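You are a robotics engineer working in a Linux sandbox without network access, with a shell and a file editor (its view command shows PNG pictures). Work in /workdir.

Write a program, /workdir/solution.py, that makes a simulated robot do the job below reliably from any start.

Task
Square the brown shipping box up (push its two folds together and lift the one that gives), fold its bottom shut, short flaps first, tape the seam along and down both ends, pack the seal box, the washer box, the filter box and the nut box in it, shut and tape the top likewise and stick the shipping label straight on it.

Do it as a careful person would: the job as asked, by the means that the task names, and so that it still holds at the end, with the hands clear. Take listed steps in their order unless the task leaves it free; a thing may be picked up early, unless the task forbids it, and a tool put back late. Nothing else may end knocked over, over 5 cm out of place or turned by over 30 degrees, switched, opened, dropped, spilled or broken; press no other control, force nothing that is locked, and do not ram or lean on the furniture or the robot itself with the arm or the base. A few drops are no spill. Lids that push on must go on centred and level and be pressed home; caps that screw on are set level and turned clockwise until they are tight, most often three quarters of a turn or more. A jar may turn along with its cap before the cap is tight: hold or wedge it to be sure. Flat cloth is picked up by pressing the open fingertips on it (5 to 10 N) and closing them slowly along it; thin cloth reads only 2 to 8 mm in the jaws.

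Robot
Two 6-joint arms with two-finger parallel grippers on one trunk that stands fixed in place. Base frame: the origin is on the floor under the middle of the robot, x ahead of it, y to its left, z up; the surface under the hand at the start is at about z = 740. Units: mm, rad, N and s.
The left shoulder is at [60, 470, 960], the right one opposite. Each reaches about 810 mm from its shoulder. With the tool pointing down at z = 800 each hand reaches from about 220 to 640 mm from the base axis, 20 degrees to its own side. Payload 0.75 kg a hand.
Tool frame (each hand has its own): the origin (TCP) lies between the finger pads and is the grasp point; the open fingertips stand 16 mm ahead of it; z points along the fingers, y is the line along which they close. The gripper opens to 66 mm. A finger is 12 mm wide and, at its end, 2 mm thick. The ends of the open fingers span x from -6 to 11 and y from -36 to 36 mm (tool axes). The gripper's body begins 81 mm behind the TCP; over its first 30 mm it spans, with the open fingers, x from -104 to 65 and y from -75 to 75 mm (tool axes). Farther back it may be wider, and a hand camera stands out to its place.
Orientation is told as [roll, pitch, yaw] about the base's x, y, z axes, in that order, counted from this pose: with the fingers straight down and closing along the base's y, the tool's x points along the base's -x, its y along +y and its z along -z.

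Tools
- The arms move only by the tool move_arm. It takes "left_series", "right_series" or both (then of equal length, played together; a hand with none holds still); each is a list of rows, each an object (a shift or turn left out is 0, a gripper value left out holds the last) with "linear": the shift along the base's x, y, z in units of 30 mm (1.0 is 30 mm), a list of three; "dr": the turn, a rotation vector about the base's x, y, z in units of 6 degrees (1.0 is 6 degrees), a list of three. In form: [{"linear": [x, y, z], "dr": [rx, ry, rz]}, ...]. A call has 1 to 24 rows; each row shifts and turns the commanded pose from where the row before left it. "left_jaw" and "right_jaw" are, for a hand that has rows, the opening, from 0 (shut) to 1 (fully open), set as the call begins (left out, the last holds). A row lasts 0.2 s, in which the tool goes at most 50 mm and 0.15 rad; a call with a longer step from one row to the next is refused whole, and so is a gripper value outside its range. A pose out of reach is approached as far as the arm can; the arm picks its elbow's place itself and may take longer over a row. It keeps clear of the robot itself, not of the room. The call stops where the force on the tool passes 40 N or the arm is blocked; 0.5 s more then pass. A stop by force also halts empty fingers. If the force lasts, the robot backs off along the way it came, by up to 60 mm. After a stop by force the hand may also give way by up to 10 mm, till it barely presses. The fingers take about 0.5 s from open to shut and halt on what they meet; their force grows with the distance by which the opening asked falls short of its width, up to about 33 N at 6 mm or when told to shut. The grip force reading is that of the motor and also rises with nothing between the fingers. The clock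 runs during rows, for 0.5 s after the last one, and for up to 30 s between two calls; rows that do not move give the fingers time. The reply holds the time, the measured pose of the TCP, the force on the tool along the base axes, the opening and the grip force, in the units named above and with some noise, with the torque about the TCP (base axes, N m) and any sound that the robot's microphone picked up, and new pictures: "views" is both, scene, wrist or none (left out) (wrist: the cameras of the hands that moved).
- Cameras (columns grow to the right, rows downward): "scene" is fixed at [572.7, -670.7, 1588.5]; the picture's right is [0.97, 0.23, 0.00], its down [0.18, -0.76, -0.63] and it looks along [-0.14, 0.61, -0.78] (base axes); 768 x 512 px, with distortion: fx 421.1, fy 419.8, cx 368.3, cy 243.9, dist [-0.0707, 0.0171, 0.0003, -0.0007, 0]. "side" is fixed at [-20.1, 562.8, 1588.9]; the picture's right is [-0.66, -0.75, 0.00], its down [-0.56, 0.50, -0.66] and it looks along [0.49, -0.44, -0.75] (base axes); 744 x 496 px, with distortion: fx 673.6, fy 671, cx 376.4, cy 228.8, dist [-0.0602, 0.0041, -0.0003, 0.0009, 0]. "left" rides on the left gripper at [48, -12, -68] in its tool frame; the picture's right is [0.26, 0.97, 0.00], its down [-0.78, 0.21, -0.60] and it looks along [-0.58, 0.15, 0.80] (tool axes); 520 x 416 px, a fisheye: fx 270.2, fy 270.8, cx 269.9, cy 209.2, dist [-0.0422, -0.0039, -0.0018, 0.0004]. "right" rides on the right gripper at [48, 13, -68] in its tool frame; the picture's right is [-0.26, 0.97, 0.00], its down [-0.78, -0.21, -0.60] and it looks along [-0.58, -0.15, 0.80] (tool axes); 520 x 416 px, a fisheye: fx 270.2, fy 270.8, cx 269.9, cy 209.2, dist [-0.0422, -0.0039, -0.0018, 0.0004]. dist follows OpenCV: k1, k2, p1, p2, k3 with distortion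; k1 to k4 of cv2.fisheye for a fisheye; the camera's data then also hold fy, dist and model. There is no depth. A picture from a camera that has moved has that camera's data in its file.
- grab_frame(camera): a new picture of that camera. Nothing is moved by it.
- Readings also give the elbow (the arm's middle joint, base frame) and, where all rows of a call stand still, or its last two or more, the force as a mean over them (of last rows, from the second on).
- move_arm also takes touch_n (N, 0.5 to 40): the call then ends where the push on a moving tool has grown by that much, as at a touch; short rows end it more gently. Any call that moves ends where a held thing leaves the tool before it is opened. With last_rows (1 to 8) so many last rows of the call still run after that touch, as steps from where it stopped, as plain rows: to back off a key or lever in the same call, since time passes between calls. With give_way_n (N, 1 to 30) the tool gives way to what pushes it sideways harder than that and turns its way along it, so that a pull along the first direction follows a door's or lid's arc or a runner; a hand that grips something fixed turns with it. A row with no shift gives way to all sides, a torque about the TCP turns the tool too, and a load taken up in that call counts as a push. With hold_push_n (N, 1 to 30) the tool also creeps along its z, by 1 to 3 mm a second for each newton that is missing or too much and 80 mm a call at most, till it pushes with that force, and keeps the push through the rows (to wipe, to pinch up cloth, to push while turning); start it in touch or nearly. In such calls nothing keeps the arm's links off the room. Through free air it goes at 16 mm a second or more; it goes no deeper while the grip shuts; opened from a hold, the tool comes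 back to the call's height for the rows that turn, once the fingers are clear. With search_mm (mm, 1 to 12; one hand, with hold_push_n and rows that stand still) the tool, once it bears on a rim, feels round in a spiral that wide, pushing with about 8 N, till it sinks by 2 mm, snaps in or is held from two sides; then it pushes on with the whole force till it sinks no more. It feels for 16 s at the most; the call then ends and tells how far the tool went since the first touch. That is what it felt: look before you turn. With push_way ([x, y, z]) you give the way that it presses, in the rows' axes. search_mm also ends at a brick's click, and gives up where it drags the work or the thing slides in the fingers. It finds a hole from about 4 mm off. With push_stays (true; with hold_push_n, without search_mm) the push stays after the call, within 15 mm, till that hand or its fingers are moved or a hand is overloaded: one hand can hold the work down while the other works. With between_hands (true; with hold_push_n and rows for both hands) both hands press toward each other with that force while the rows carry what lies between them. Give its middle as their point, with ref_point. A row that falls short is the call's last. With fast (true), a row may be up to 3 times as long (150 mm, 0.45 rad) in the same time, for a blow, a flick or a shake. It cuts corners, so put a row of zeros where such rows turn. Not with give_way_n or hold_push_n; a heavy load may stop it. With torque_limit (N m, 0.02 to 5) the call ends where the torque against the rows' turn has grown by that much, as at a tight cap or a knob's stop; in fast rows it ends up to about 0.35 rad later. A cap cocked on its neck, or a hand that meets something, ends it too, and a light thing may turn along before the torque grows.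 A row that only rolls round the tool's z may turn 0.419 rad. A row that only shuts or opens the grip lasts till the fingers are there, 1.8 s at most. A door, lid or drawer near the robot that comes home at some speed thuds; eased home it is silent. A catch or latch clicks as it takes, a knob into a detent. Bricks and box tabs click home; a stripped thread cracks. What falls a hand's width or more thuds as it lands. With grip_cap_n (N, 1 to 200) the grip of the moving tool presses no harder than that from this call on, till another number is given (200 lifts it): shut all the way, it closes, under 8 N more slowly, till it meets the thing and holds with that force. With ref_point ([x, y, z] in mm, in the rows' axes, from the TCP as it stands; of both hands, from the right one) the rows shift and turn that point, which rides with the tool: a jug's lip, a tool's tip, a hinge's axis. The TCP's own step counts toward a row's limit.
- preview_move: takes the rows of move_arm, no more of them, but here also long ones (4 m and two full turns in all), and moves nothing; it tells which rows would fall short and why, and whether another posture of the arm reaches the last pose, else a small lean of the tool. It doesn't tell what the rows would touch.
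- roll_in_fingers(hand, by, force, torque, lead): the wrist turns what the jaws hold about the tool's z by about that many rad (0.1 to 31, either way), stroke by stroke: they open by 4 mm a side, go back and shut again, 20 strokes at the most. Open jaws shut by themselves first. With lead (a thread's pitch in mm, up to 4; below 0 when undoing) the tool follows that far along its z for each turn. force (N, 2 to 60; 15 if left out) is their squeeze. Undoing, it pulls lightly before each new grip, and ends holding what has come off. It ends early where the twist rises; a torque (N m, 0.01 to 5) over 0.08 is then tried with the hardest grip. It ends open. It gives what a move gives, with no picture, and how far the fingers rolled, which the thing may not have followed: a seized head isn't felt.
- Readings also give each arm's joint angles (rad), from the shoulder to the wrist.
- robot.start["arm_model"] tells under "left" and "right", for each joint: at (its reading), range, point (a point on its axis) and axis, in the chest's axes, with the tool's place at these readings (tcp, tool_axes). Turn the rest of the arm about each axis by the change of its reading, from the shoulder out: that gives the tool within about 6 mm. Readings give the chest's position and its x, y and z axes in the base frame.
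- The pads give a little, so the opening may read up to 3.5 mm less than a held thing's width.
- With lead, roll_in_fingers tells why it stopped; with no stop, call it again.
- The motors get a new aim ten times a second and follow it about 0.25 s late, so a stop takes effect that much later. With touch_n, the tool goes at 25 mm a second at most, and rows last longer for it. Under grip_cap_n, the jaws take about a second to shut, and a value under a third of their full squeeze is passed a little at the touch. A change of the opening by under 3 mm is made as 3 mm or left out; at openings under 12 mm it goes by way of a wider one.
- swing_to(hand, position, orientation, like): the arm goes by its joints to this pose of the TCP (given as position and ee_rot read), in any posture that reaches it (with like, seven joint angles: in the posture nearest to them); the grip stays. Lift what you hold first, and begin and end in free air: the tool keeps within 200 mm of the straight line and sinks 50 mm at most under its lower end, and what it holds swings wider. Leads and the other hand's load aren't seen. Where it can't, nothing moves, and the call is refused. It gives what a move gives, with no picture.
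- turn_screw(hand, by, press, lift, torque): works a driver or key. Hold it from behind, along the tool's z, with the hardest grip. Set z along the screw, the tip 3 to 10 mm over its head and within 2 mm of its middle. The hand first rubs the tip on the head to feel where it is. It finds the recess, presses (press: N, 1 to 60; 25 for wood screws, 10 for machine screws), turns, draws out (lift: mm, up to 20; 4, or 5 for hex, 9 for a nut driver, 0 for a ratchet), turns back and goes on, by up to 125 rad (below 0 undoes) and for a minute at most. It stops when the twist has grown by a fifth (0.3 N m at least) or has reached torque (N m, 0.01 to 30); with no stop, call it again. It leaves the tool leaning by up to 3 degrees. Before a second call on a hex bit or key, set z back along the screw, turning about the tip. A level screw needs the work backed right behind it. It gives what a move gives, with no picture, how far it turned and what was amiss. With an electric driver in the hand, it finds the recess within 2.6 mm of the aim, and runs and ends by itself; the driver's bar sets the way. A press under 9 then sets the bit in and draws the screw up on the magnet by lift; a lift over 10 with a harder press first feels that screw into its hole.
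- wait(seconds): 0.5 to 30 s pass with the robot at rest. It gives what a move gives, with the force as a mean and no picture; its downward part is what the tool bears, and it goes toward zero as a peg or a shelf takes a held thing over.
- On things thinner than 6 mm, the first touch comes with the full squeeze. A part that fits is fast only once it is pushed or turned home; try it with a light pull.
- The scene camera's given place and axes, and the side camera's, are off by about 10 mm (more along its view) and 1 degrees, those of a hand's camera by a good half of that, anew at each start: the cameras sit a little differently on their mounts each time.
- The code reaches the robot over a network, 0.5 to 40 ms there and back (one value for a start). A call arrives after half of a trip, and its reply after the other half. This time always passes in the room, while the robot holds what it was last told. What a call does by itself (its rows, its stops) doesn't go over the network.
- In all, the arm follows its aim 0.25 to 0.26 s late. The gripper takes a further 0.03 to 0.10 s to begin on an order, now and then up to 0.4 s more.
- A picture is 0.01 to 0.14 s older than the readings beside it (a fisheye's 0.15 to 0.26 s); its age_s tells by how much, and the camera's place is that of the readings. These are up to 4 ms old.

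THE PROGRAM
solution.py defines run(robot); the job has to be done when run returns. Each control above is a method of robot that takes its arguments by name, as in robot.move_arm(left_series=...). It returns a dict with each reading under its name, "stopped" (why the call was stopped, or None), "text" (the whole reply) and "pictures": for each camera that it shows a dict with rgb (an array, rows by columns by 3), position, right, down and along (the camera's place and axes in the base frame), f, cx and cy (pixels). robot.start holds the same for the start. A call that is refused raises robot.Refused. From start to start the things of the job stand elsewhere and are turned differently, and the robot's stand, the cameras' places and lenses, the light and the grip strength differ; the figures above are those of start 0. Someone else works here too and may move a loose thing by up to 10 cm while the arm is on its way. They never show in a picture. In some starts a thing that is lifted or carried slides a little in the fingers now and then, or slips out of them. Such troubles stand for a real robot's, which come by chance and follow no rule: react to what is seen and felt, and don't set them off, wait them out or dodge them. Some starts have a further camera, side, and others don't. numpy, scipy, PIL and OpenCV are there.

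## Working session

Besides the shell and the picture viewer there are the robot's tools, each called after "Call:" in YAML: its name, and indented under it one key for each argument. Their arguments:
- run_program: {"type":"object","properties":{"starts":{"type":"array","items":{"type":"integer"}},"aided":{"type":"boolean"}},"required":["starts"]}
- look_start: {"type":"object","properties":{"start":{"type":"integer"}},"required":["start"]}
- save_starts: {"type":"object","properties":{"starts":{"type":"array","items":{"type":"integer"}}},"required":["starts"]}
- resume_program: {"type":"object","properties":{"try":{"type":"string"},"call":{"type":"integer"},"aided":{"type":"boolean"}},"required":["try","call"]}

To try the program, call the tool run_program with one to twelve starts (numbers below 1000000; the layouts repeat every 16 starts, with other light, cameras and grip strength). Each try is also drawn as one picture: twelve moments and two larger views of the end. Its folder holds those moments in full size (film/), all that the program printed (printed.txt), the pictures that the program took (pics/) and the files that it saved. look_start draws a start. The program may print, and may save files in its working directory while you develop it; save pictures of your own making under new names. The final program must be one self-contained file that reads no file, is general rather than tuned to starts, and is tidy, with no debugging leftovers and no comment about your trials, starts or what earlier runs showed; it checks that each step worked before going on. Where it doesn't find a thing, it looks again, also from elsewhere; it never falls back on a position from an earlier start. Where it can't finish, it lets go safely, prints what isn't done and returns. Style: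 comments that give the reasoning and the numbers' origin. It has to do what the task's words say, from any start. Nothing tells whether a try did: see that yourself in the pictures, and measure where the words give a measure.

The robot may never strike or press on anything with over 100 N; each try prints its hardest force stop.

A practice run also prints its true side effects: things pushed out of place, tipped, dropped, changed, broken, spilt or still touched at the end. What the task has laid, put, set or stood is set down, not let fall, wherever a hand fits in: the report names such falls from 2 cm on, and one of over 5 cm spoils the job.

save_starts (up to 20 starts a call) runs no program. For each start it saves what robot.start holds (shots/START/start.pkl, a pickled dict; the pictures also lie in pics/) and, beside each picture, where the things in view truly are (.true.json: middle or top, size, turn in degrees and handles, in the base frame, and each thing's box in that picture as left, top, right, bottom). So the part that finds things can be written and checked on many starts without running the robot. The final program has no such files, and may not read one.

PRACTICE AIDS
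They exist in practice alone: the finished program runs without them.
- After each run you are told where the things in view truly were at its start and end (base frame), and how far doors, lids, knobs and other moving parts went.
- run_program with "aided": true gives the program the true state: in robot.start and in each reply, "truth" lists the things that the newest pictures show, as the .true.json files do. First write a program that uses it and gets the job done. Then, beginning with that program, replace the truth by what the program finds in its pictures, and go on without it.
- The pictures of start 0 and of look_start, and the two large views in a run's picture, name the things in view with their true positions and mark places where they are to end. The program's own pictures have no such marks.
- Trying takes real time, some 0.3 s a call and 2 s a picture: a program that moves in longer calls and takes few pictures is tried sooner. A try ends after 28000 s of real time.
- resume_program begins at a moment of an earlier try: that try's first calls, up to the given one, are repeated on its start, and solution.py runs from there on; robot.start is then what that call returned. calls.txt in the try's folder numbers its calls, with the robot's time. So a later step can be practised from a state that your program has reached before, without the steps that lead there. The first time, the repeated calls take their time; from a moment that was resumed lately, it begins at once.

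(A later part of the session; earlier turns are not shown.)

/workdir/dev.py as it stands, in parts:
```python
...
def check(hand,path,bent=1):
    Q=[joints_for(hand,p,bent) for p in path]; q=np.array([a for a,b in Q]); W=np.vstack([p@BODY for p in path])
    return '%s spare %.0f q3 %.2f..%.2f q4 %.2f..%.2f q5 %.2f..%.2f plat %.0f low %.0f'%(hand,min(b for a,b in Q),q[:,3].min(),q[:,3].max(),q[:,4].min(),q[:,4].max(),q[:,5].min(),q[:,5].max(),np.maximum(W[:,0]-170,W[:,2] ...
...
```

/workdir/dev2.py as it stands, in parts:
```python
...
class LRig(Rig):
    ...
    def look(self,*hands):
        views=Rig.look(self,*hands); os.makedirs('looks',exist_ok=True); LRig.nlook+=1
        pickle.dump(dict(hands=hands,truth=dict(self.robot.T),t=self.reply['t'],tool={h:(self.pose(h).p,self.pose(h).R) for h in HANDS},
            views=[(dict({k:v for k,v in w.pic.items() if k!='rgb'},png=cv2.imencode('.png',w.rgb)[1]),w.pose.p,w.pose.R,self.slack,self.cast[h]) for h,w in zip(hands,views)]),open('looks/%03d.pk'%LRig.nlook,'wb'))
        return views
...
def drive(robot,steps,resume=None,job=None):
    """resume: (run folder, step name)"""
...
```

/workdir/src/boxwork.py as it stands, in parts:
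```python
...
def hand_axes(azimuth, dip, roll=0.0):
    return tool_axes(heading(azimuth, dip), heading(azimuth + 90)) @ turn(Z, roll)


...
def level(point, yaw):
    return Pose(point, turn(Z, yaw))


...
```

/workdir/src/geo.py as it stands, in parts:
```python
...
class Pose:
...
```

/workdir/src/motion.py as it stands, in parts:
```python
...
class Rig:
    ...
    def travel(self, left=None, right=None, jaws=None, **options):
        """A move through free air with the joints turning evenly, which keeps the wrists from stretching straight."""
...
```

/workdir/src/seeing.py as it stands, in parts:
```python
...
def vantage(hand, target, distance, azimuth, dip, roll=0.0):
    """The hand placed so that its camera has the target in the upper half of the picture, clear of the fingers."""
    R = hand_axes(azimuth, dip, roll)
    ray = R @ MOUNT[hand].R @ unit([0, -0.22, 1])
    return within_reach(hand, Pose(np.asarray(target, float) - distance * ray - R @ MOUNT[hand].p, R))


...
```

```bash
cd /workdir && cat src/taping.py src/packing.py dev.py tools.py show.py; cat last ck py
```

```text
from closing import *

# The gun's axes: origin in the roller's middle, x away from the handle, y towards the roll, z along the axles.
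GUN_GRIP = Pose([-190, 33.5, -3], tool_axes(heading(0, 52), -Y))


def gun_at(x, z, tilt, y=0.0):
    """The gun in the top's axes with its roller across the seam; at tilt 0 the handle stands straight up."""
    forward = heading(0, 90 - tilt)
    return Pose([x, y, z], np.column_stack([forward, np.cross(-Y, forward), -Y]))


def straddle(z, x=-82.0):
    """Open fingertips on both long flaps, astride the seam at the left end."""
    return tip_pose(vec(x, 0, z + 2.7), hand_axes(0, 63), TIP)


def side_hold(z):
    """Shut fingertips on the far flap, clear of the tape's track."""
    return tip_pose(vec(-75, 60, z), hand_axes(-60, 48, -90), TIP)


def hold_flaps(job):
    """Presses both long flaps shut and measures the box again, as the press may shift it."""
    rig, box = job.rig, job.box
    rig.travel(left=box.top @ straddle(95), jaws={'left': 66})
    rig.reach(left=box.top @ straddle(58))
    for z, force in ((25, 6), (0, 12)):
        rig.move(left=rig.loaded('left', box.top @ straddle(z), (-force * Z, TIP)), step=6)
    rig.note('held')
    see_box(job, [90] * 4, ['right'])


def take_gun(job):
    rig = job.rig
    for _ in range(4):
        job.gun = see_gun(rig, job.gun, 300)
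        rig.travel(right=(job.gun @ GUN_GRIP).shifted(110 * Z))
        rig.reach(right=(job.gun @ GUN_GRIP).shifted(65 * Z))
        fit, gun = fit_gun(rig.look('right'), job.gun)
        rig.seen('the tape gun', None, fit)
        if fit.quality < 0.45 or apart(gun, job.gun)[0] > 15:
            rig.rise(TABLE + 200, 'right')
            continue
        job.gun, grip = gun, gun @ GUN_GRIP
        try:
            rig.reach(right=grip.shifted(35 * Z), jaws={'right': 55})
            rig.reach(right=grip, step=10)
            rig.move(jaws={'right': 0}, rest=4, grip_cap_n=200)
            rig.move(right=grip.shifted(50 * Z), step=12)
            if 15 < rig.width('right') < 28:
                return
        except Snag:
            rig.anchor('right')
        rig.move(jaws={'right': 55}, rest=3)
        rig.rise(TABLE + 200, 'right')
    raise Trouble('the tape gun could not be taken')


def see_grip(rig, grip, hands):
    """The gun's weight turns it between the pads, so its place in the hand is measured."""
    views = rig.look(*hands)
    handle = rig.pose('right') @ grip.inv() @ Pose(GUN_GRIP.p)
    parts = [(p - GUN_GRIP.p, yaw, half) for p, yaw, half in GUN]
    fit = locate(views, [view.warm() for view in views], rigid(parts, handle),
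                 [[0, 0, 0, 0, droop, 0] for droop in (0, -6, 6, -12)], [5, 1, 5, 2, 8, 1.5], np.zeros(6), enough=0.8)
    rig.seen('the grip', views, fit)
    return Pose(GUN_GRIP.p) @ adjusted(handle, fit.x).inv() @ rig.pose('right') if fit.quality > 0.5 else grip


def roll(rig, top, grip, points, step=6):
    for point in points:
        # With the tape stuck on, a stop by force must not end the stroke.
        with suppress(Snag):
            rig.move(right=top @ gun_at(*point) @ grip, step=step)
        rig.gunlog(top, grip)


def lay_tape(job, grip):
    rig, top = job.rig, job.box.top
    rig.reach(right=top @ gun_at(148, -57, 0) @ grip)
    roll(rig, top, grip, [(110, -57, 0), (78, -57, 0), (78, -35, 0, -3), (90, -15, 0, -4), (100, 8, 0, -4), (98, 14, 5, -4),
                          (85, -6, 10, -6), (40, -6, 15, -8), (-10, -6, 20, -8)])
    rig.move(left=top @ straddle(25, -95), step=8)
    rig.anchor('left')
    rig.move(left=top @ side_hold(30), jaws={'left': 0})
    rig.reach(left=top @ side_hold(15))
    rig.move(left=rig.loaded('left', top @ side_hold(0), (-9 * Z, TIP)), step=6)
    roll(rig, top, grip, [(-50, -8, 25, -8), (-95, -8, 35, -8), (-125, -6, 45, -8), (-147, 2, 53, -6), (-147, -10, 53, -5),
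                          (-115, -10, 53, -5), (-96, -10, 53, -5), (-96, -45, 53, -5), (-96, -62, 53, -5), (-150, -62, 45, -5)])
    roll(rig, top, grip, [(-160, -20, 35), (-160, 30, 30), (-160, 75, 25)], step=15)
    rig.move(right=top @ gun_at(-60, 75, 10, -60) @ grip, left=(top @ side_hold(80)).shifted(top.R @ vec(-20, 40, 0)), step=20)


def return_gun(job, grip):
    rig = job.rig
    rig.travel(right=[job.box.top @ gun_at(140, 60, 0, -100) @ grip, (job.gun @ grip).shifted(110 * Z)])
    grip = see_grip(rig, grip, ['right'])
    rig.reach(right=(job.gun @ grip).shifted(40 * Z))
    rig.reach(right=(job.gun @ grip).shifted(2 * Z), step=8)
    rig.move(jaws={'right': 50}, rest=3)
    rig.rise(TABLE + 200, 'right')


def tape_seam(job):
    rig = job.rig
    hold_flaps(job)
    take_gun(job)
    rig.travel(right=[(job.gun @ GUN_GRIP).shifted(110 * Z), job.box.top @ gun_at(175, 30, 0) @ GUN_GRIP])
    grip = see_grip(rig, GUN_GRIP, HANDS)
    rig.griplog(grip)
    rig.anchor('right')
    lay_tape(job, grip)
    return_gun(job, grip)
    see_box(job, [90] * 4)
from closing import *

ITEMS = {'seal': (75, 56, 36), 'washer': (80, 50, 40), 'filter': (70, 45, 34), 'nut': (80, 52, 38)}
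FLOOR = -98.5
# x, y, height of the underside over the floor, azimuth, lean, dip of the fingers, grip's place along the item
SLOTS = {'seal': (23, -32, 0, -90, -6, 76, 0), 'washer': (0, 41, 0, 0, 15, 76, 0),
         'filter': (-34, -32, 3, -90, 6, 76, 0), 'nut': (0, -28, 36, -90, 0, 76, 0)}
PACKING_SPOT = vec(380, -5)


def item_grip(name):
    """The hand in the axes of an item, whose origin is the middle of its top."""
    dip, along = SLOTS[name][5:]
    return tip_pose(vec(along, 0, -13), hand_axes(0, dip), TIP)


def slot_pose(name):
    x, y, lift, azimuth, lean = SLOTS[name][:5]
    _, width, height = ITEMS[name]
    level = Pose([x, y, FLOOR + lift + height + 2], turn(Z, azimuth))
    lean *= np.sign(level.R[:, 0] @ (X + Y))
    return level @ Pose().turned(turn(X, lean), vec(0, -np.sign(lean) * width / 2, -height))


def pick_pose(item, name):
    """Of the two ways round and a few leans, the grip that is most upright and well within reach."""
    def cost(pose, lean):
        q, spare = joints_for('left', pose.shifted(40 * Z))
        return abs(lean) + 2 * max(0, 15 - spare) + 3 * abs(q[5])

    options = [(item @ Pose(R=turn(Z, way) @ turn(X, lean)) @ item_grip(name), lean)
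               for way in (0, 180) for lean in (0, 5, -5, 10, -10, 15, -15)]
    return min(options, key=lambda option: cost(*option))[0]


def over_flaps(pose):
    return Pose([*pose.p[:2], TABLE + 222], pose.R)


def pick_item(rig, grip):
    back = lambda d: grip.shifted(d * Z)
    rig.reach(left=back(25), within=1.5, jaws={'left': 66})
    rig.reach(left=grip, step=8)
    rig.move(jaws={'left': 0}, rest=4, grip_cap_n=14)
    rig.move(left=back(50), step=15)


def place_item(rig, top, name):
    slot = top @ slot_pose(name) @ item_grip(name)
    rig.reach(left=slot.shifted(55 * Z), step=20)
    rig.reach(left=slot, step=8, within=2)
    rig.move(jaws={'left': rig.width('left') + 8}, rest=3)
    rig.move(left=[slot @ Pose(-25 * Z), over_flaps(slot @ Pose(-25 * Z))], step=25)
import sys, pickle, os, builtins
sys.path.insert(0,'/workdir/src')
from motion import *
np.set_printoptions(precision=1,suppress=True,linewidth=200)
_log=open('log.txt','a') if os.path.exists('.link') else sys.stdout
def P(*a): builtins.print(*a,file=_log,flush=True)
def f1(v): return '['+' '.join('%.1f'%x for x in v)+']'
def f0(v): return '['+' '.join('%.0f'%x for x in v)+']'
def st(rig,tag='',hands=HANDS):
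    for h in hands:
        m=rig.pose(h);c=rig.aim[h]
        P(tag,h[0],'t%.0f'%rig.reply['t'],f0(m.p),'e',f1(m.p-c.p),'%.1f'%np.degrees(np.linalg.norm(rotvec(m.R@c.R.T))),'F',f0(rig.force(h)),'w%.1f'%rig.width(h),'q5 %.2f'%rig.joints(h)[4])
    extra(rig)
def extra(rig):
    skip=('t:','left_','right_','chest','right joints','left joints')
    for l in rig.reply['text'].split('\n'):
        if not l.startswith(skip): P('   >>',l[:200])
def things(r): return {t['name'].replace('brown shipping box ',''):t for t in r.get('truth',[])}
def boxst(r,tag=''):
    T=things(r)
    nm=lambda k:(k[0]+'W' if k.endswith('wall') else k[0]+k.split()[1][0])
    s=' '.join('%s=%.0f'%(nm(k),T[k]['now']) for k in sorted(T,key=lambda k:nm(k)[1] if 'now' in T[k] else '') if 'now' in T[k])
    b=T.get('brown shipping box',{})
    P('   BOX',tag,b.get('centre'),b.get('yaw'),b.get('tilt'),s)
def save_state(rig,name='end',**more):
    pickle.dump(dict(aim={h:(rig.aim[h].p,rig.aim[h].R) for h in HANDS},lead=rig.lead,t=rig.reply['t'],more=more),open(name+'.pkl','wb'))
def load_state(rig,run,name='end'):
    s=pickle.load(open(f'/workdir/runs/{run}/{name}.pkl','rb'))
    rig.aim={h:Pose(*s['aim'][h]) for h in HANDS}; rig.lead=s['lead']
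    return s['more']
def spat(az,dip,sgn,w=66):
    z=heading(az,dip); up=heading(az,dip-90)
    return tool_axes(z,sgn*up), vec(2,-sgn*(w/2+1),16)
def boxpts(x0,x1,y0,y1,z0,z1): return [(x,y,z) for x in (x0,(x0+x1)/2,x1) for y in (y0,(y0+y1)/2,y1) for z in (z0,z1)]
BODY=np.array(boxpts(-20,20,-75,75,-107,-81)+boxpts(-32,22,-28,28,-140,-107)+boxpts(-30,30,-30,30,-230,-140)+boxpts(-30,30,-30,30,-200,-170)+boxpts(-110,-55,-25,25,-145,-98)+boxpts(42,66,-25,25,-92,-66),float)
def feas(hand,pose,bent=1):
    q,sp=joints_for(hand,pose,bent)
    W=pose@BODY
    plat=np.min(np.maximum(W[:,0]-170,W[:,2]-833))
    return 'q '+' '.join('%.2f'%v for v in q)+' lim %.2f spare %.0f plat %.0f low %.0f'%(min((q-JOINT_LOW).min(),(JOINT_HIGH-q).min()),sp,plat,W[:,2].min()-740)
def rep(rig,tag,loc={}):
    P(tag,' '.join('%s %s F%s'%(h[0].upper(),f1(rig.pose(h)@loc[h]),f0(rig.force(h))) for h in loc)); extra(rig); bx(rig)
def bx(rig):
    T=things(rig.reply); b=T.get('brown shipping box',{})
    P('     ',b.get('centre'),b.get('yaw'),b.get('tilt'),' '.join('%s=%.0f'%(k[0]+k.split()[1][0],T[k]['now']) for k in sorted(T,key=lambda k:(k.split()+[''])[1]+k) if 'now' in T[k] and (abs(T[k]['now'])>.5)))
CAM={h:Pose([48,-12.5*SIDE[h],-68],Rotation.from_matrix(np.column_stack([[0.26*SIDE[h],0.966,0],[-0.776,0.207*SIDE[h],-0.596],[-0.576,0.154*SIDE[h],0.803]])).as_matrix()) for h in HANDS}
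def view_pose(hand,eye,target,R):
    """tool of orientation R placed so that its camera is at eye"""
    return Pose(np.asarray(eye,float)-R@CAM[hand].p,R)
from boxwork import *
SPOT,SPOT_YAW=vec(395,-28),-32.0
def true_box(rig,look=True):
    if look:
        rig.robot.grab_frame(camera='side'); rig.robot.grab_frame(camera='scene'); rig.reply=rig.robot.wait(seconds=0.5)
    T=things(rig.reply); T['front wall']=T.get('brown shipping box')
    m={'front wall':(0,-76.75,0),'back wall':(0,76.75,0),'left wall':(111.75,0,0),'right wall':(-111.75,0,0)}
    for w,(x,y,h) in {'front':(0,-76.75,51),'back':(0,76.75,51),'left':(111.75,0,47),'right':(-111.75,0,47)}.items():
        for e,s in (('top',1),('bottom',-1)):
            t=T.get(f'{w} {e} flap')
            if t:
                a=np.radians(t['now']); o=unit([x,y,0]); m[f'{w} {e} flap']=vec(x,y,s*h)+38*(np.cos(a)*s*Z-np.sin(a)*o)
    ks=[k for k in m if T.get(k)]
    A=np.array([m[k] for k in ks],float); Bp=np.array([T[k]['centre'] for k in ks],float)
    R=Rotation.align_vectors(Bp-Bp.mean(0),A-A.mean(0))[0].as_matrix()
    B=Pose(Bp.mean(0)-R@A.mean(0),R)
    P('   truebox',f1(B.p),'L',np.round(R[:,0],2).tolist(),'H',np.round(R[:,2],2).tolist(),'n',len(ks),'res %.1f'%np.abs(B@A-Bp).max())
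    return B
def true_top(B):
    d=B.R[:,0]*np.sign(-B.R[1,0]); return Pose(B.p+HALF_H*Z,turn(Z,np.degrees(np.arctan2(d[1],d[0]))))
def check(hand,path,bent=1):
    Q=[joints_for(hand,p,bent) for p in path]; q=np.array([a for a,b in Q]); W=np.vstack([p@BODY for p in path])
    return '%s spare %.0f q3 %.2f..%.2f q4 %.2f..%.2f q5 %.2f..%.2f plat %.0f low %.0f'%(hand,min(b for a,b in Q),q[:,3].min(),q[:,3].max(),q[:,4].min(),q[:,4].max(),q[:,5].min(),q[:,5].max(),np.maximum(W[:,0]-170,W[:,2]-833).min(),W[:,2].min())
def true_box(rig,look=True):
    """box pose from the truth, shear taken out"""
    if look:
        rig.robot.grab_frame(camera='side'); rig.robot.grab_frame(camera='scene'); rig.reply=rig.robot.wait(seconds=0.5)
    T=things(rig.reply); T['front wall']=T.get('brown shipping box')
    th=np.radians(T['left wall']['now'] if T.get('left wall') else 180-T['back wall']['now'] if T.get('back wall') else 90)
    w=vec(-np.cos(th),np.sin(th),0); nl=vec(np.sin(th),np.cos(th),0)
    ctr={'front':-76.75*w,'back':76.75*w,'left':111.75*X,'right':-111.75*X}; out={'front':-Y,'back':Y,'left':nl,'right':-nl}
    m={k+' wall':c for k,c in ctr.items()}
    for k,h in {'front':51,'back':51,'left':47,'right':47}.items():
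        for e,s in (('top',1),('bottom',-1)):
            t=T.get(f'{k} {e} flap')
            if t:
                a=np.radians(t['now']); m[f'{k} {e} flap']=ctr[k]+s*h*Z+38*(np.cos(a)*s*Z-np.sin(a)*out[k])
    ks=[k for k in m if T.get(k)]
    A=np.array([m[k] for k in ks],float); Bp=np.array([T[k]['centre'] for k in ks],float)
    R=Rotation.align_vectors(Bp-Bp.mean(0),A-A.mean(0))[0].as_matrix()
    B=Pose(Bp.mean(0)-R@A.mean(0),R); B.shear=np.degrees(th)
    P('   box',f0(B.p),'az %.1f'%np.degrees(np.arctan2(R[1,0],R[0,0])),'H',np.round(R[:,2],2).tolist(),'sh %.0f'%B.shear,' '.join('%s=%.0f'%(k[0]+k.split()[1][0],T[k]['now']) for k in sorted(T,key=lambda k:(k.split()+[''])[1]+k) if k.endswith('flap') and abs(T[k]['now'])>.5))
    return B
def _surf(x0,x1,y0,y1,z0,z1,d=8):
    g=np.stack(np.meshgrid(*[np.linspace(a,b,int((b-a)/d)+2) for a,b in ((x0,x1),(y0,y1),(z0,z1))],indexing='ij'),-1).reshape(-1,3)
    return g[(g[:,0]==x0)|(g[:,0]==x1)|(g[:,1]==y0)|(g[:,1]==y1)|(g[:,2]==z0)|(g[:,2]==z1)]
HULL=np.vstack([_surf(-20,20,-75,75,-107,-81),_surf(-32,22,-28,28,-140,-107),_surf(-30,30,-30,30,-230,-140),_surf(-110,-55,-25,25,-145,-98),_surf(42,66,-25,25,-92,-66)])
def fingers(w):
    return np.array([(2+sx*(6+0.17*(16-z)),sy*(w/2+k*(2+0.27*(16-z))),z) for z in np.arange(16,-82,-8) for sx in (-1,0,1) for sy in (-1,1) for k in (0,1)])
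def hull(pose,w=66): return pose@np.vstack([HULL,fingers(w)])
def gap(A,B):
    from scipy.spatial import cKDTree
    return cKDTree(A).query(B)[0].min()
class DRig(Rig):
    """logs command and readings for a stiffness fit"""
    def play(self,paths,jaws=None,**o):
        r=Rig.play(self,paths,jaws,**o)
        if r: P('   STOP',r)
        with open('moves.pkl','ab') as f:
            for h in paths: pickle.dump((h,self.aim[h].p,self.aim[h].R,self.lead[h],self.pose(h).p,self.pose(h).R,self.joints(h),self.force(h),self.reply[h+'_moment'],r),f)
        return r
def lagger(rig,T):
    def lag(tag): P(tag,' '.join('%s @%s e%s F%s'%(h[0],f0(T.inv()@(rig.pose(h)@vec(2,0,16))),f0(T.R.T@(rig.pose(h).p-rig.aim[h].p)),f0(T.R.T@rig.force(h))) for h in HANDS)); extra(rig); true_box(rig,False)
    return lag
def look_pose(hand,target,dist,az,dip,roll=0):
    """tool pose whose camera looks at target from that direction, picture upright-ish (tool closing axis level)"""
    R=hand_axes(az,dip,roll); c=R@CAM[hand].R[:,2]
    return view_pose(hand,np.asarray(target,float)-dist*c,target,R)
def true_state(rig,look=True):
    B=true_box(rig,look); T=true_top(B); I=things(rig.reply); up='top' if T.p[2]<880 else 'bottom'; A={}
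    for k,t in I.items():
        if k.endswith(up+' flap'):
            c=T.inv()@vec(*t['centre'])
            A[('near' if c[1]<0 else 'far') if k.split()[0] in('front','back') else ('left' if c[0]<0 else 'right')]=t['now']
    return T,A
def _note(self,tag,*more):
    if more: return P(tag,*more)
    P(tag,' '.join('%s e%s F%s'%(h[0],f0(self.pose(h).p-self.aim[h].p),f0(self.force(h))) for h in HANDS))
    try: true_box(self,False)
    except Exception as e: pass
Rig.note=_note
def slabs(A,items=()):
    """(name, pose, half sizes) in the top frame"""
    from closing import hinge_of,flap_axes
    S=[]
    for k,o in {'left':-X,'right':X,'near':-Y,'far':Y}.items():
        t=np.cross(Z,o); half=113.5 if o[1] else 78.5
        S.append((k+'W',Pose(hinge_of(o)*[1,1,0]+vec(0,0,-52.75 if o[1] else -54.75),np.column_stack([t,Z,np.cross(t,Z)])),vec(half,52.75 if o[1] else 50.75,1.75)))
        if k in A:
            up,n=flap_axes(o,A[k]); S.append((k,Pose(hinge_of(o)+38*up,np.column_stack([t,up,np.cross(t,up)])),vec(107.35 if o[1] else 72.35,38,1.75)))
    return S+list(items)
def clear(pts,S):
    out={}
    for n,p,h in S:
        q=np.abs(p.inv()@pts)-h; out[n]=(np.linalg.norm(np.maximum(q,0),axis=1)+np.minimum(q.max(1),0)).min()
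    return out
def cl(pts,S,skip=(),lim=25): return ' '.join('%s:%.0f'%(k,v) for k,v in clear(pts,S).items() if v<lim and k not in skip)
HULL=np.vstack([_surf(-20,20,-75,75,-107,-81,4),_surf(-32,22,-28,28,-140,-107),_surf(-30,30,-30,30,-230,-140),_surf(-110,-55,-25,25,-145,-98,4),_surf(42,66,-25,25,-92,-66,4)])
def fingers(w):
    return np.array([(2+sx*(6+0.17*(16-z)),sy*(w/2+k*(2+0.27*(16-z))),z) for z in np.arange(16,-82,-3) for sx in (-1,0,1) for sy in (-1,1) for k in (0,1)])
def _gunlog(self,T,G):
    import exp3; exp3.gunlog(self,T,G)
Rig.gunlog=_gunlog

def fingers(w):
    return np.array([(3+sx*(4.7+min(0.28*(16-z),17)),sy*(w/2+k*(2.1+min(0.37*(16-z),24))),z) for z in np.arange(16,-82,-3) for sx in (-1,0,1) for sy in (-1,1) for k in (0,1)])
import json,pickle,sys
import numpy as np, cv2
def load(n): return pickle.load(open(f'/workdir/shots/{n}/start.pkl','rb'))
def truth(n):
    out={}
    import glob
    for f in glob.glob(f'/workdir/shots/{n}/pics/*.true.json'):
        for t in json.load(open(f))['things']: out.setdefault(t['name'],t)
    return out
def montage(ims,cols,scale=1.0):
    h=max(i.shape[0] for i in ims); w=max(i.shape[1] for i in ims)
    rows=(len(ims)+cols-1)//cols
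    M=np.zeros((rows*h,cols*w,3),np.uint8)
    for k,i in enumerate(ims):
        M[(k//cols)*h:(k//cols)*h+i.shape[0],(k%cols)*w:(k%cols)*w+i.shape[1]]=i
    if scale!=1: M=cv2.resize(M,None,fx=scale,fy=scale,interpolation=cv2.INTER_AREA if scale<1 else cv2.INTER_CUBIC)
    return M
def save(p,rgb): cv2.imwrite(p,rgb[...,::-1])
def rd(p): return cv2.imread(p)[...,::-1].copy()
def label(im,t):
    im=im.copy(); cv2.putText(im,str(t),(4,16),0,0.55,(0,0,0),3); cv2.putText(im,str(t),(4,16),0,0.55,(255,255,0),1); return im
sys.path.insert(0,'/workdir/src')
from geo import *
def plane_view(cam,o,u,v,w,h,s):
    """o: top-left, u: right dir, v: down dir, s px/mm"""
    a,b=np.meshgrid(np.arange(int(w*s))/s,np.arange(int(h*s))/s)
    return cam.resample(np.asarray(o,float)+a[...,None]*np.asarray(u,float)+b[...,None]*np.asarray(v,float))
def grid(im,s,x0,y0,sx=1,sy=1,d=20):
    im=im.copy(); o=im.copy()
    for k in range(0,int(im.shape[1]/s)+1,d):
        cv2.line(o,(int(k*s),0),(int(k*s),im.shape[0]),(0,255,255),1); cv2.putText(im,str(x0+sx*k),(int(k*s)+2,12),0,0.4,(255,255,0),1); cv2.putText(o,str(x0+sx*k),(int(k*s)+2,12),0,0.4,(255,255,0),1)
    for k in range(0,int(im.shape[0]/s)+1,d):
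        cv2.line(o,(0,int(k*s)),(im.shape[1],int(k*s)),(0,255,255),1); cv2.putText(im,str(y0+sy*k),(2,int(k*s)+12),0,0.4,(255,255,0),1); cv2.putText(o,str(y0+sy*k),(2,int(k*s)+12),0,0.4,(255,255,0),1)
    return cv2.addWeighted(im,0.7,o,0.3,0)
def gamma(im,g=0.6): return (255*(im/255.)**g).astype(np.uint8)
def marks(view,fit,v=0,s=1.0,crop=None):
    im=cv2.resize(gamma(view.rgb,0.75),None,fx=s,fy=s,interpolation=cv2.INTER_CUBIC)
    for uv,rim,good,tr in zip(*fit.marks[v]):
        if np.abs(uv).max()<5000: cv2.circle(im,tuple(np.round(((uv+.5)*s-.5)*16).astype(int)),20,((0,255,0) if rim else (0,255,255)) if good else ((255,0,0) if rim else (255,0,255)),-1,cv2.LINE_AA,4)
    return im
import sys,glob,json
from tools import *
# usage: show.py run cam idxs(comma, negative ok) [crop x0,y0,x1,y1] [scale] [cols]
run=glob.glob('/workdir/runs/'+sys.argv[1]+'*')[0] if '_' not in sys.argv[1] else '/workdir/runs/'+sys.argv[1]
fs=sorted(glob.glob(run+'/pics/*_%s.png'%sys.argv[2]),key=lambda f:int(f.split('/')[-1].split('_')[0]))
idx=range(len(fs)) if sys.argv[3]=='all' else [int(i) for i in sys.argv[3].split(',')]
ims=[]
for i in idx:
    im=rd(fs[i])
    if len(sys.argv)>4 and sys.argv[4]!='-':
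        x0,y0,x1,y1=map(int,sys.argv[4].split(',')); im=im[y0:y1,x0:x1]
    s=float(sys.argv[5]) if len(sys.argv)>5 else 1
    if s!=1: im=cv2.resize(im,None,fx=s,fy=s,interpolation=cv2.INTER_CUBIC if s>1 else cv2.INTER_AREA)
    ims.append(label(gamma(im,0.8),fs[i].split('/')[-1][:-4]))
cols=int(sys.argv[6]) if len(sys.argv)>6 else max(1,min(len(ims),1400//ims[0].shape[1]))
save('/workdir/tmp/v.png',montage(ims,cols))
#!/bin/bash
# newest run dir(s)
cd /workdir/runs; n=$(ls | tail -1 | cut -d_ -f1); for d in ${n}_*; do echo "== $d  ($(wc -l < $d/calls.txt) calls)"; cat $d/log.txt 2>/dev/null | sed 's/ L \[[^]]*\]//; s/ n [0-9]* res [0-9.]*//; s/-0\.0,/0,/g; s/\b0\.0,/0,/g' | cut -c1-${W:-200} | tail -${1:-200}; done
#!/usr/bin/env python3
import sys,glob,pickle,re,os
sys.path[:0]=['/workdir','/workdir/src']
for d in sorted(glob.glob('/workdir/runs/%s*'%sys.argv[1])):
    calls=[l for l in open(d+'/calls.txt')]; out=[]
    for f in sorted(glob.glob(d+'/ck_*.pk'),key=os.path.getmtime):
        t=pickle.load(open(f,'rb'))['t']; best=None
        for l in calls:
            m=re.match(r'\s*(\d+)\D+?([\d.]+)',l)
            if m and 'wait' in l and (best is None or abs(float(m.group(2))-t)<best[0]): best=(abs(float(m.group(2))-t),m.group(1))
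        out.append('%s@%s'%(os.path.basename(f)[3:-3],best[1]))
    print(os.path.basename(d),' '.join(out))
#!/bin/bash
cd /workdir; PYTHONPATH=/workdir:/workdir/src:$PYTHONPATH exec python3 "$@"
```

View /workdir/start0/pics/000_scene.png

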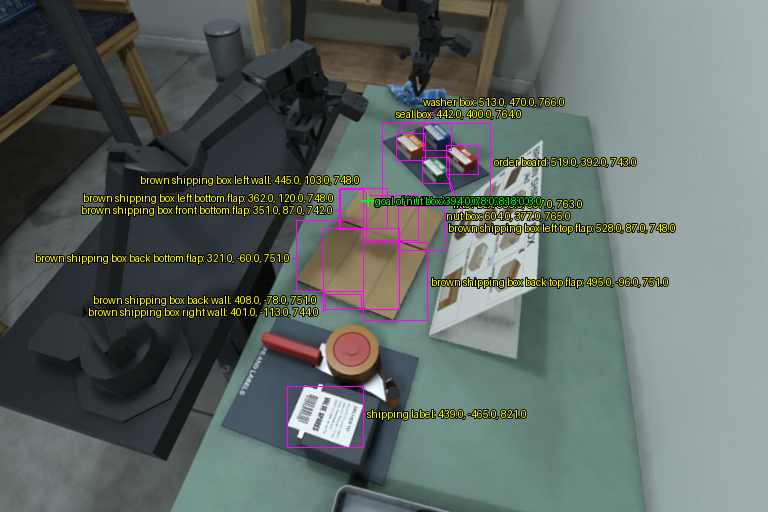

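```bash
cd /workdir && cat > solution.py <<'EOF'
import sys
sys.path.insert(0,'/workdir')
from dev2 import *
from taping import *
def ends(job):
    rig=job.rig; T=job.box.top
    rig.travel(left=vantage('left', T@vec(-113,0,-30), 230, -32, 62), right=T@Pose([197,-30,45],hand_axes(105+32,30,-60)) if 0 else None)
    rig.look('left')
    rig.travel(left=vantage('left', T@vec(-113,0,-30), 190, -32, 50))
    rig.look('left')
def run(robot):
    drive(robot,[ends],('069_start0','end'))
EOF
./py - <<'EOF'
from dev2 import *
from taping import *
T=level([395,-28,845+76],-32)
T=level([395,-28,919.75],-32)
for d,az,dip in ((230,-32,62),(190,-32,50),(190,-32,40),(190,-60,40),(190,-70,30)):
    print(check('left',[vantage('left', T@vec(-113,0,-30), d, az, dip)]))
EOF
cat exp3.py | head -60
```

```text
left spare 199 q3 -0.43..-0.43 q4 0.97..0.97 q5 1.02..1.02 plat 188 low 1021
left spare 242 q3 -0.83..-0.83 q4 0.72..0.72 q5 1.41..1.41 plat 127 low 960
left spare 277 q3 -1.25..-1.25 q4 0.71..0.71 q5 1.87..1.87 plat 95 low 928
left spare 336 q3 -2.08..-2.08 q4 0.07..0.07 q5 2.13..2.13 plat 95 low 928
left spare 372 q3 2.54..2.54 q4 0.48..0.48 q5 -2.75..-2.75 plat 61 low 894
from exp2 import *
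# gun frame: origin at the roller's centre, x=u (away from the handle), y=v, z=w
def grip_local(delta=90,flip=1,back=197,deep=-10):
    d=np.radians(delta); z=vec(np.cos(d),0,-np.sin(d))
    return Pose([-back,33,deep],tool_axes(z,-flip*Y))
def gun_at(T,x,z,tau,y=0):
    t=np.radians(tau); u=vec(np.sin(t),0,-np.cos(t)); w=-Y
    return T@Pose([x,y,z],np.column_stack([u,np.cross(w,u),w]))
def stroke(T,tend=55):
    return [gun_at(T,*p) for p in [(150,-55,0),(125,-55,0),(125,0,0),(113,12,0),(50,12,0),(0,12,0),(-50,12,10),(-113,12,tend-10),(-125,0,tend),(-125,-40,tend),(-125,-75,tend),(-125,-75,30)]]
if __name__=='__main__':
  for flip in (1,-1):
    for delta in (80,90,100,110):
      G=grip_local(delta,flip); print('flip',flip,'delta',delta,f1(G.R[:,0]))
      print('  pick',check('right',[Pose([x+141,y-50,775],turn(Z,a))@G for x in (399,503) for y in (-233,-425) for a in (-5,5)]))
      for bent in (-1,1):
        print('  ',bent,check('right',[g@G for z in (919.75,845.5) for g in stroke(Pose([*SPOT,z],turn(Z,SPOT_YAW)))],bent))
def true_gun(rig):
    g=things(rig.reply)['red tape gun']; return Pose(g['centre'],turn(Z,g['yaw']))@Pose([141.5,-50.5,0])
def gun_err(rig,G):
    g=things(rig.reply).get('red tape gun')
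    if not g: return 'gun unseen'
    I=(rig.pose('right')@G.inv()).inv()
    return 'gun ctr off %s handle off %s tilt %s'%(f1(I@g['centre']-vec(-141.5,50.5,0)),f1(I@g['handles'][0]-vec(-234.5,33.5,0)),g['tilt'])
GUN=np.array([(u,v,w) for u,v in [(12,0),(0,-12),(-10,24),(-51,60),(-103,113),(-156,60),(-103,8),(-295,23),(-295,43),(-66,98),(-141,98)] for w in (-29,29)],float)
def true_grip(rig):
    """tool pose in the gun's frame, from the truth"""
    g=things(rig.reply).get('red tape gun'); H=rig.pose('right')
    if not g: return None
    c,h=vec(*g['centre']),vec(*g['handles'][0])
    R=Rotation.align_vectors([unit(c-h),-H.R[:,1]],[unit(vec(93,17,0)),Y],weights=[100,1])[0].as_matrix()
    K=Pose(c-R@vec(-141.5,50.5,0),R); G=K.inv()@H
    P('   grip p',f1(G.p),'delta %.1f'%np.degrees(np.arctan2(-G.R[2,2],G.R[0,2])),'twist %.1f'%np.degrees(np.arcsin(G.R[1,2])),'w %.1f'%rig.width('right'))
    return G
def jpath(hand,poses,n=10,bent=1):
    q=[joints_for(hand,p,bent)[0] for p in poses]
    return [forward(hand,a+(b-a)*s)[0] for a,b in zip(q,q[1:]) for s in np.linspace(0,1,n)]
def gun_pose(rig):
    g=things(rig.reply).get('red tape gun'); H=rig.pose('right')
    if not g: return None
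    c,h=vec(*g['centre']),vec(*g['handles'][0])
    R=Rotation.align_vectors([unit(c-h),-H.R[:,1]],[unit(vec(93,17,0)),Y],weights=[100,1])[0].as_matrix()
    return Pose(c-R@vec(-141.5,50.5,0),R)
def gunlog(rig,T,G,tag=''):
    K=gun_pose(rig); H=rig.pose('right'); Ti=T.inv(); b=things(rig.reply)
    s='%s cmd %s read %s'%(tag,f0((Ti@rig.aim['right']@G.inv()).p),f0((Ti@H@G.inv()).p))
    if K:
        k=Ti@K; g=K.inv()@H
        s+=' true %s tau %.0f lean %.0f dl %.0f tw %.0f'%(f0(k.p),np.degrees(np.arctan2(k.R[0,0],-k.R[2,0])),np.degrees(np.arcsin(k.R[1,0])),np.degrees(np.arctan2(-g.R[2,2],g.R[0,2])),np.degrees(np.arcsin(g.R[1,2])))
    s+=' F%s w%.1f'%(f0(T.R.T@rig.force('right')),rig.width('right'))
    s+=' '+' '.join('%s=%.0f'%(k[0]+k.split()[1][0],b[k]['now']) for k in b if k.split()[0] in('front','back') and k.endswith('flap') and b[k]['now']>10)
    if 'inside top' in b: s+=' box '+f0(Ti@vec(*b['inside top']['centre']))
    P(s); extra(rig)
def side_hold(T,z,x=20,y=58,az=-35,dip=60):
    return tip_pose(T@vec(x,y,z),hand_axes(az_of(T)+az,dip),(2,0,16))
def gunhull(K):
    from dev import _surf
    return K@np.vstack([_surf(-156,12,-12,113,-29,29),_surf(-295,-156,23,43,-18,18)])
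def side_hold(T,z,x=-40,y=62,az=-50,dip=55,roll=-60):
    return tip_pose(T@vec(x,y,z),hand_axes(az_of(T)+az,dip,roll),(2,0,16))
```

Call:
resume_program:
  try: "069_start0"
  call: 298
  aided: true

```text
start 0: the program ran to its end; ended at 430 s after 8 calls; force stops 0; side effects: none; picture: runs/070_start0/film.png
truly, at the start (base frame, mm): brown shipping box middle [438.0, 69.0, 742.0], turned -101.0 degrees; seal box middle [442.0, 400.0, 764.0], turned -44.0 degrees; brown shipping box inside top [394.0, 78.0, 818.0], turned -101.0 degrees; washer box middle [513.0, 470.0, 766.0], turned -49.0 degrees; filter box middle [533.0, 307.0, 763.0], turned -47.0 degrees; nut box middle [604.0, 377.0, 765.0], turned -43.0 degrees; shipping label middle [439.0, -465.0, 821.0], turned -94.0 degrees; order board middle [519.0, 392.0, 743.0], turned -136.0 degrees; brown shipping box back bottom flap middle [321.0, -60.0, 751.0], turned to 0.0 degrees (shut 90.0, open 0.0); brown shipping box back wall middle [408.0, -78.0, 751.0], turned to 178.0 degrees (shut 90.0, open 0.0); brown shipping box front bottom flap middle [351.0, 87.0, 742.0], turned to 0.0 degrees (shut 90.0, open 0.0); brown shipping box right wall middle [401.0, -113.0, 744.0], turned to 2.0 degrees (shut 90.0, open 0.0); brown shipping box left bottom flap middle [362.0, 120.0, 748.0], turned to 0.0 degrees (shut 90.0, open 0.0); brown shipping box left wall middle [445.0, 103.0, 748.0], turned to 2.0 degrees (shut 90.0, open 0.0); brown shipping box back top flap middle [495.0, -96.0, 751.0], turned to 0.0 degrees (shut 90.0, open 0.0); brown shipping box left top flap middle [528.0, 87.0, 748.0], turned to 0.0 degrees (shut 90.0, open 0.0)
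truly, at the end (base frame, mm): brown shipping box middle [341.0, -95.0, 866.0], turned -29.0 degrees; seal box middle [442.0, 400.0, 764.0], turned -44.0 degrees; brown shipping box inside top [379.0, -28.0, 911.0], turned -29.0 degrees; washer box middle [513.0, 470.0, 766.0], turned -49.0 degrees; filter box middle [533.0, 307.0, 763.0], turned -47.0 degrees; nut box middle [604.0, 377.0, 765.0], turned -43.0 degrees; shipping label middle [439.0, -465.0, 821.0], turned -94.0 degrees; brown shipping box left wall middle [283.0, 26.0, 866.0], turned to 88.2 degrees (shut 90.0, open 0.0); brown shipping box left bottom flap middle [316.0, 6.0, 913.0], turned to 90.0 degrees (shut 90.0, open 0.0); brown shipping box left top flap middle [283.0, 26.0, 782.0], turned to 0.0 degrees (shut 90.0, open 0.0); brown shipping box front bottom flap middle [360.0, -62.0, 917.0], turned to 90.3 degrees (shut 90.0, open 0.0); brown shipping box back bottom flap middle [401.0, 3.0, 917.0], turned to 90.3 degrees (shut 90.0, open 0.0); brown shipping box back wall middle [420.0, 37.0, 866.0], turned to 91.8 degrees (shut 90.0, open 0.0); brown shipping box front top flap middle [341.0, -95.0, 778.0], turned to 0.9 degrees (shut 90.0, open 0.0); brown shipping box right bottom flap middle [445.0, -64.0, 913.0], turned to 90.1 degrees (shut 90.0, open 0.0); brown shipping box back top flap middle [420.0, 36.0, 778.0], turned to 1.4 degrees (shut 90.0, open 0.0)
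truly, parts that move: brown shipping box back bottom flap turns from 90 (shut) to 0 (open) degrees: 0 at the start, 0 to 90.3 on the way, 90.3 at the end; brown shipping box back wall turns from 90 (shut) to 0 (open) degrees: 178 at the start, 91.6 to 178 on the way, 91.8 at the end; brown shipping box front bottom flap turns from 90 (shut) to 0 (open) degrees: 0 at the start, 0 to 90.3 on the way, 90.3 at the end; brown shipping box right wall turns from 90 (shut) to 0 (open) degrees: 2 at the start, 2 to 88.4 on the way, 88.2 at the end; brown shipping box left bottom flap turns from 90 (shut) to 0 (open) degrees: 0 at the start, 0 to 90.2 on the way, 90 at the end; brown shipping box left wall turns from 90 (shut) to 0 (open) degrees: 2 at the start, 2 to 88.4 on the way, 88.2 at the end; brown shipping box back top flap turns from 90 (shut) to 0 (open) degrees: 0 at the start, -0.2 to 1.7 on the way, 1.4 at the end; brown shipping box left top flap turns from 90 (shut) to 0 (open) degrees: 0 at the start, 0 to 0 on the way, 0 at the end
```

```bash
cd /workdir && ./py show.py 070 left all - 1.3 2
```

```text
(no output)
```

View /workdir/tmp/v.png

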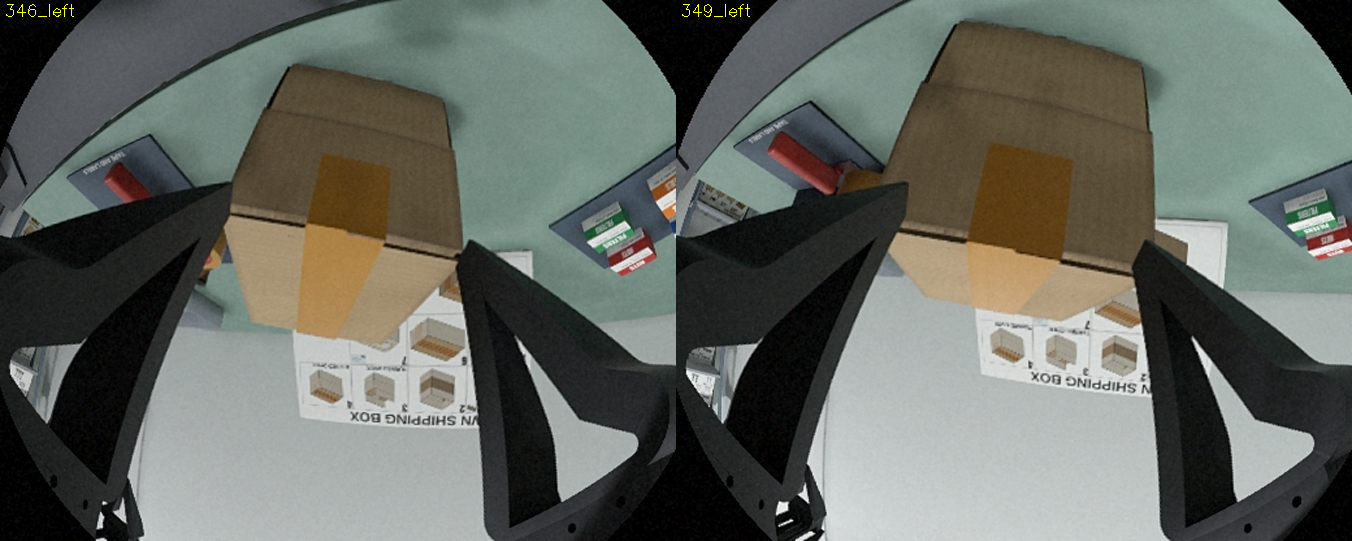

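```bash
cd /workdir && ls runs/051_start0 && for r in 051 052 056 064; do echo "=== $r"; cat runs/${r}_start0/solution.py 2>/dev/null | cut -c1-220; done; cat exp4.py exp5.py | cut -c1-220
```

```text
from exp3 import *
def chuck(B,s,d=20,lam=15,way=1,sq=0):
    """left: open tips on the +Y wall of the frame B (x seam, z up, at the box's middle), box rolled by 180*s about the axis"""
    R=tool_axes(-Y,X)            # real camera (tool +x) up or down?
    if R[2,0]<0: R=tool_axes(-Y,-X)
    R=turn(Y,way*180*s)@R
    line=R[:,1]; lean=lam*np.cos(np.pi*s)
    R=turn(turn(Y,way*180*s)@X,lean)@R
    return B@touching(vec(0,HALF_W-sq,-d),Y,R,0)
def tail(B,d=20,sq=0,az=15,dip=12,roll=0):
    R=hand_axes(90+az,dip,roll)
    return B@touching(vec(0,-HALF_W+sq,-d),-Y,R,0)
if __name__=='__main__':
    B=Pose([*SPOT,866.2],turn(Z,SPOT_YAW))
    lift=lambda s:np.interp(s,[0,.01,.2,.8,.99,1],[0,30,75,75,0,-33.5])
    for way in (1,-1):
        path=[chuck(B.shifted(lift(s)*Z),s,way=way) for s in np.linspace(0,1,11)]
        print(way,check('left',path),f1(path[0].R[:,2]*100),f1(path[-1].R[:,2]*100),f0(path[5]@vec(-110,0,-120)))
        print([round(joints_for('left',p)[0][5],2) for p in path])
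    for az in (0,10,18):
      for roll in (0,180):
        path=[tail(B.shifted(lift(s)*Z),az=az,roll=roll) for s in np.linspace(0,1,11)]
        print(az,roll,check('right',path),f1(path[0].R[:,0]*100))
def pivot(B,h,s,sq=0,d=38):
    """closed fingertips on a long wall, rolled by 180*s degrees"""
    if h=='left': R=hand_axes(-90,12,ROLL0[h]+180*s)
    else: R=hand_axes(90+12,12,ROLL0[h]-180*s)
    return B@tip_pose(vec(0,SIDE[h]*(HALF_W+1-sq),-d),R,(2,0,16))
ROLL0={'left':180-20,'right':35+180}
if __name__=='__main__':
    B=Pose([*SPOT,866.2],turn(Z,SPOT_YAW))
    lift=lambda s:np.interp(s,[0,.01,.2,.7,.99,1],[0,30,90,90,40,2.5])
    for l0,r0 in ((180,35),(160,35),(200,215),(180,180),(180,145),(0,35),(0,-35)):
      ROLL0.update(left=l0,right=r0)
      for h in HANDS:
        path=[pivot(B.shifted(lift(s)*Z),h,s) for s in np.linspace(0,1,11)]
        print(ROLL0[h],check(h,path),[round(float(joints_for(h,p)[0][5]),1) for p in path[::2]],f0(path[5]@vec(-110,0,-120)))
def pivot(B,h,s,sq=0,d=30):
    """closed fingertips on a long wall, rolled by 180*s degrees"""
    R=hand_axes(-90,17,180+180*s) if h=='left' else hand_axes(90+12,12,250-180*s)
    return B@tip_pose(vec(0,SIDE[h]*(HALF_W+1-sq),-d),R,(2,0,16))
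def splay(T,h,a,r=58,x=0):
    """closed fingertips on the inner face of a long flap bent outward by a"""
    o=SIDE[h]*Y; b=np.radians(a)
    R=hand_axes(az_of(T)+5,61) if h=='left' else hand_axes(az_of(T)+95,68)
    n=-np.cos(b)*o+np.sin(b)*Z
    pt=76.75*o-1.75*Z+x*X+r*(np.cos(b)*Z+np.sin(b)*o)+1.75*n
    return touching(T@pt,T.R@n,R), T.R@n
if __name__=='__main__':
    T=Pose([*SPOT,845.5],turn(Z,SPOT_YAW))
    for x in (0,-15):
      for h in HANDS: print(check(h,[splay(T,h,a,x=x)[0] for a in range(-15,85,10)]))
      print([round(gap(hull(splay(T,'left',a,x=x)[0],0),hull(splay(T,'right',a,x=x)[0],0))) for a in (-25,-15,0,20,80)])
    print(truth_items:=[(t['name'],t['size'],t['yaw']) for t in __import__('tools').truth(4).values() if 'size' in t and 'shipping' not in t['name']])
def splay(T,h,a,r=58,x=0):
    o=SIDE[h]*Y; b=np.radians(a)
    R=hand_axes(az_of(T)-3,58) if h=='left' else hand_axes(az_of(T)+92,62)
    n=-np.cos(b)*o+np.sin(b)*Z
    pt=76.75*o-1.75*Z+x*X+r*(np.cos(b)*Z+np.sin(b)*o)+1.75*n
    return touching(T@pt,T.R@n,R), T.R@n
def slot_pose(T,sx,sy,h,lean=13):
    """(grip in the item's frame, item's pose in the slot); item's frame at its middle, x along its length"""
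    G=tip_pose(vec(-14 if sx>0 else 17,0,h/2-14),hand_axes(0,69 if sx>0 else 86),(2,0,16))
    S=T@Pose([44*sx,35*sy,-105.5+7+h/2+6],turn(X,lean*sy))
    return G,S
if __name__=='__main__':
    print([round(gap(hull(splay(T,'left',a)[0],0),hull(splay(T,'right',a)[0],0))) for a in (-25,-15,0,20,80)])
    for sx in (1,-1):
        for sy in (1,-1):
            G,S=slot_pose(T,sx,sy,38); print(sx,sy,check('left',[S@G,(S@G).shifted(170*Z)]))
def far_pinch(T,a=0):
    """a: the far flap's angle inward"""
    p=T.inv()@Pose(T@vec(XF-3,76.75,50),hand_axes(az_of(T),68 if a>-10 else 55))
    return T@p.turned(turn(X,a),vec(0,76.75,-1.75))
def flap_now(rig,T,y):
    I=things(rig.reply); up='top' if T.p[2]<880 else 'bottom'
    c=[t for k,t in I.items() if k.endswith(up+' flap') and k.split()[0] in('front','back') and (T.inv()@vec(*t['centre']))[1]*y>0]
    return c[0]['now']
if __name__=='__main__':
    for a in (-45,-30,0): print(check('left',[far_pinch(T,a),far_pinch(T,a)@Pose([0,0,-60])]))
from dev import *
from taping import *
def label_grip(az=40,dip=18,roll=90,x=-46,y=-24):
    return tip_pose(vec(x,y,0),hand_axes(az,dip,roll),(2,0,12))
if __name__=='__main__':
    T=Pose([386,-10,845.5],turn(Z,-27)); T=Pose([395,-28,845.5],turn(Z,-32))
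    for az in (25,40,60):
      for roll in (90,-90):
        G=label_grip(az,18,roll)
        print(az,roll,f0(100*G.R[:,0]),check('right',[Pose(c)@G for c in ((439,-465,821),(475,-368,821),(486,-560,821),(543,-457,821))]),'|',check('right',[T@Pose([0,-33,z])@G for z in (5,50)]))
def label_grip(dip=20,az=40,x=-46,y=-24):
    return tip_pose(vec(x,y,0),turn(Y,dip)@hand_axes(az,0,90),(2,0,11))
if __name__=='__main__':
    G=label_grip(); print(check('right',[Pose(c)@G for c in ((439,-465,821),(475,-368,821),(486,-560,821),(543,-457,821))]))
    for d in (10,15,20): print(check('right',[T@Pose([0,-33,z])@label_grip(d) for z in (3,50)]),cl(hull(Pose([0,-33,3])@label_grip(d),12),slabs(dict(near=90,far=90))))ls: cannot access 'runs/051_start0': No such file or directory
```

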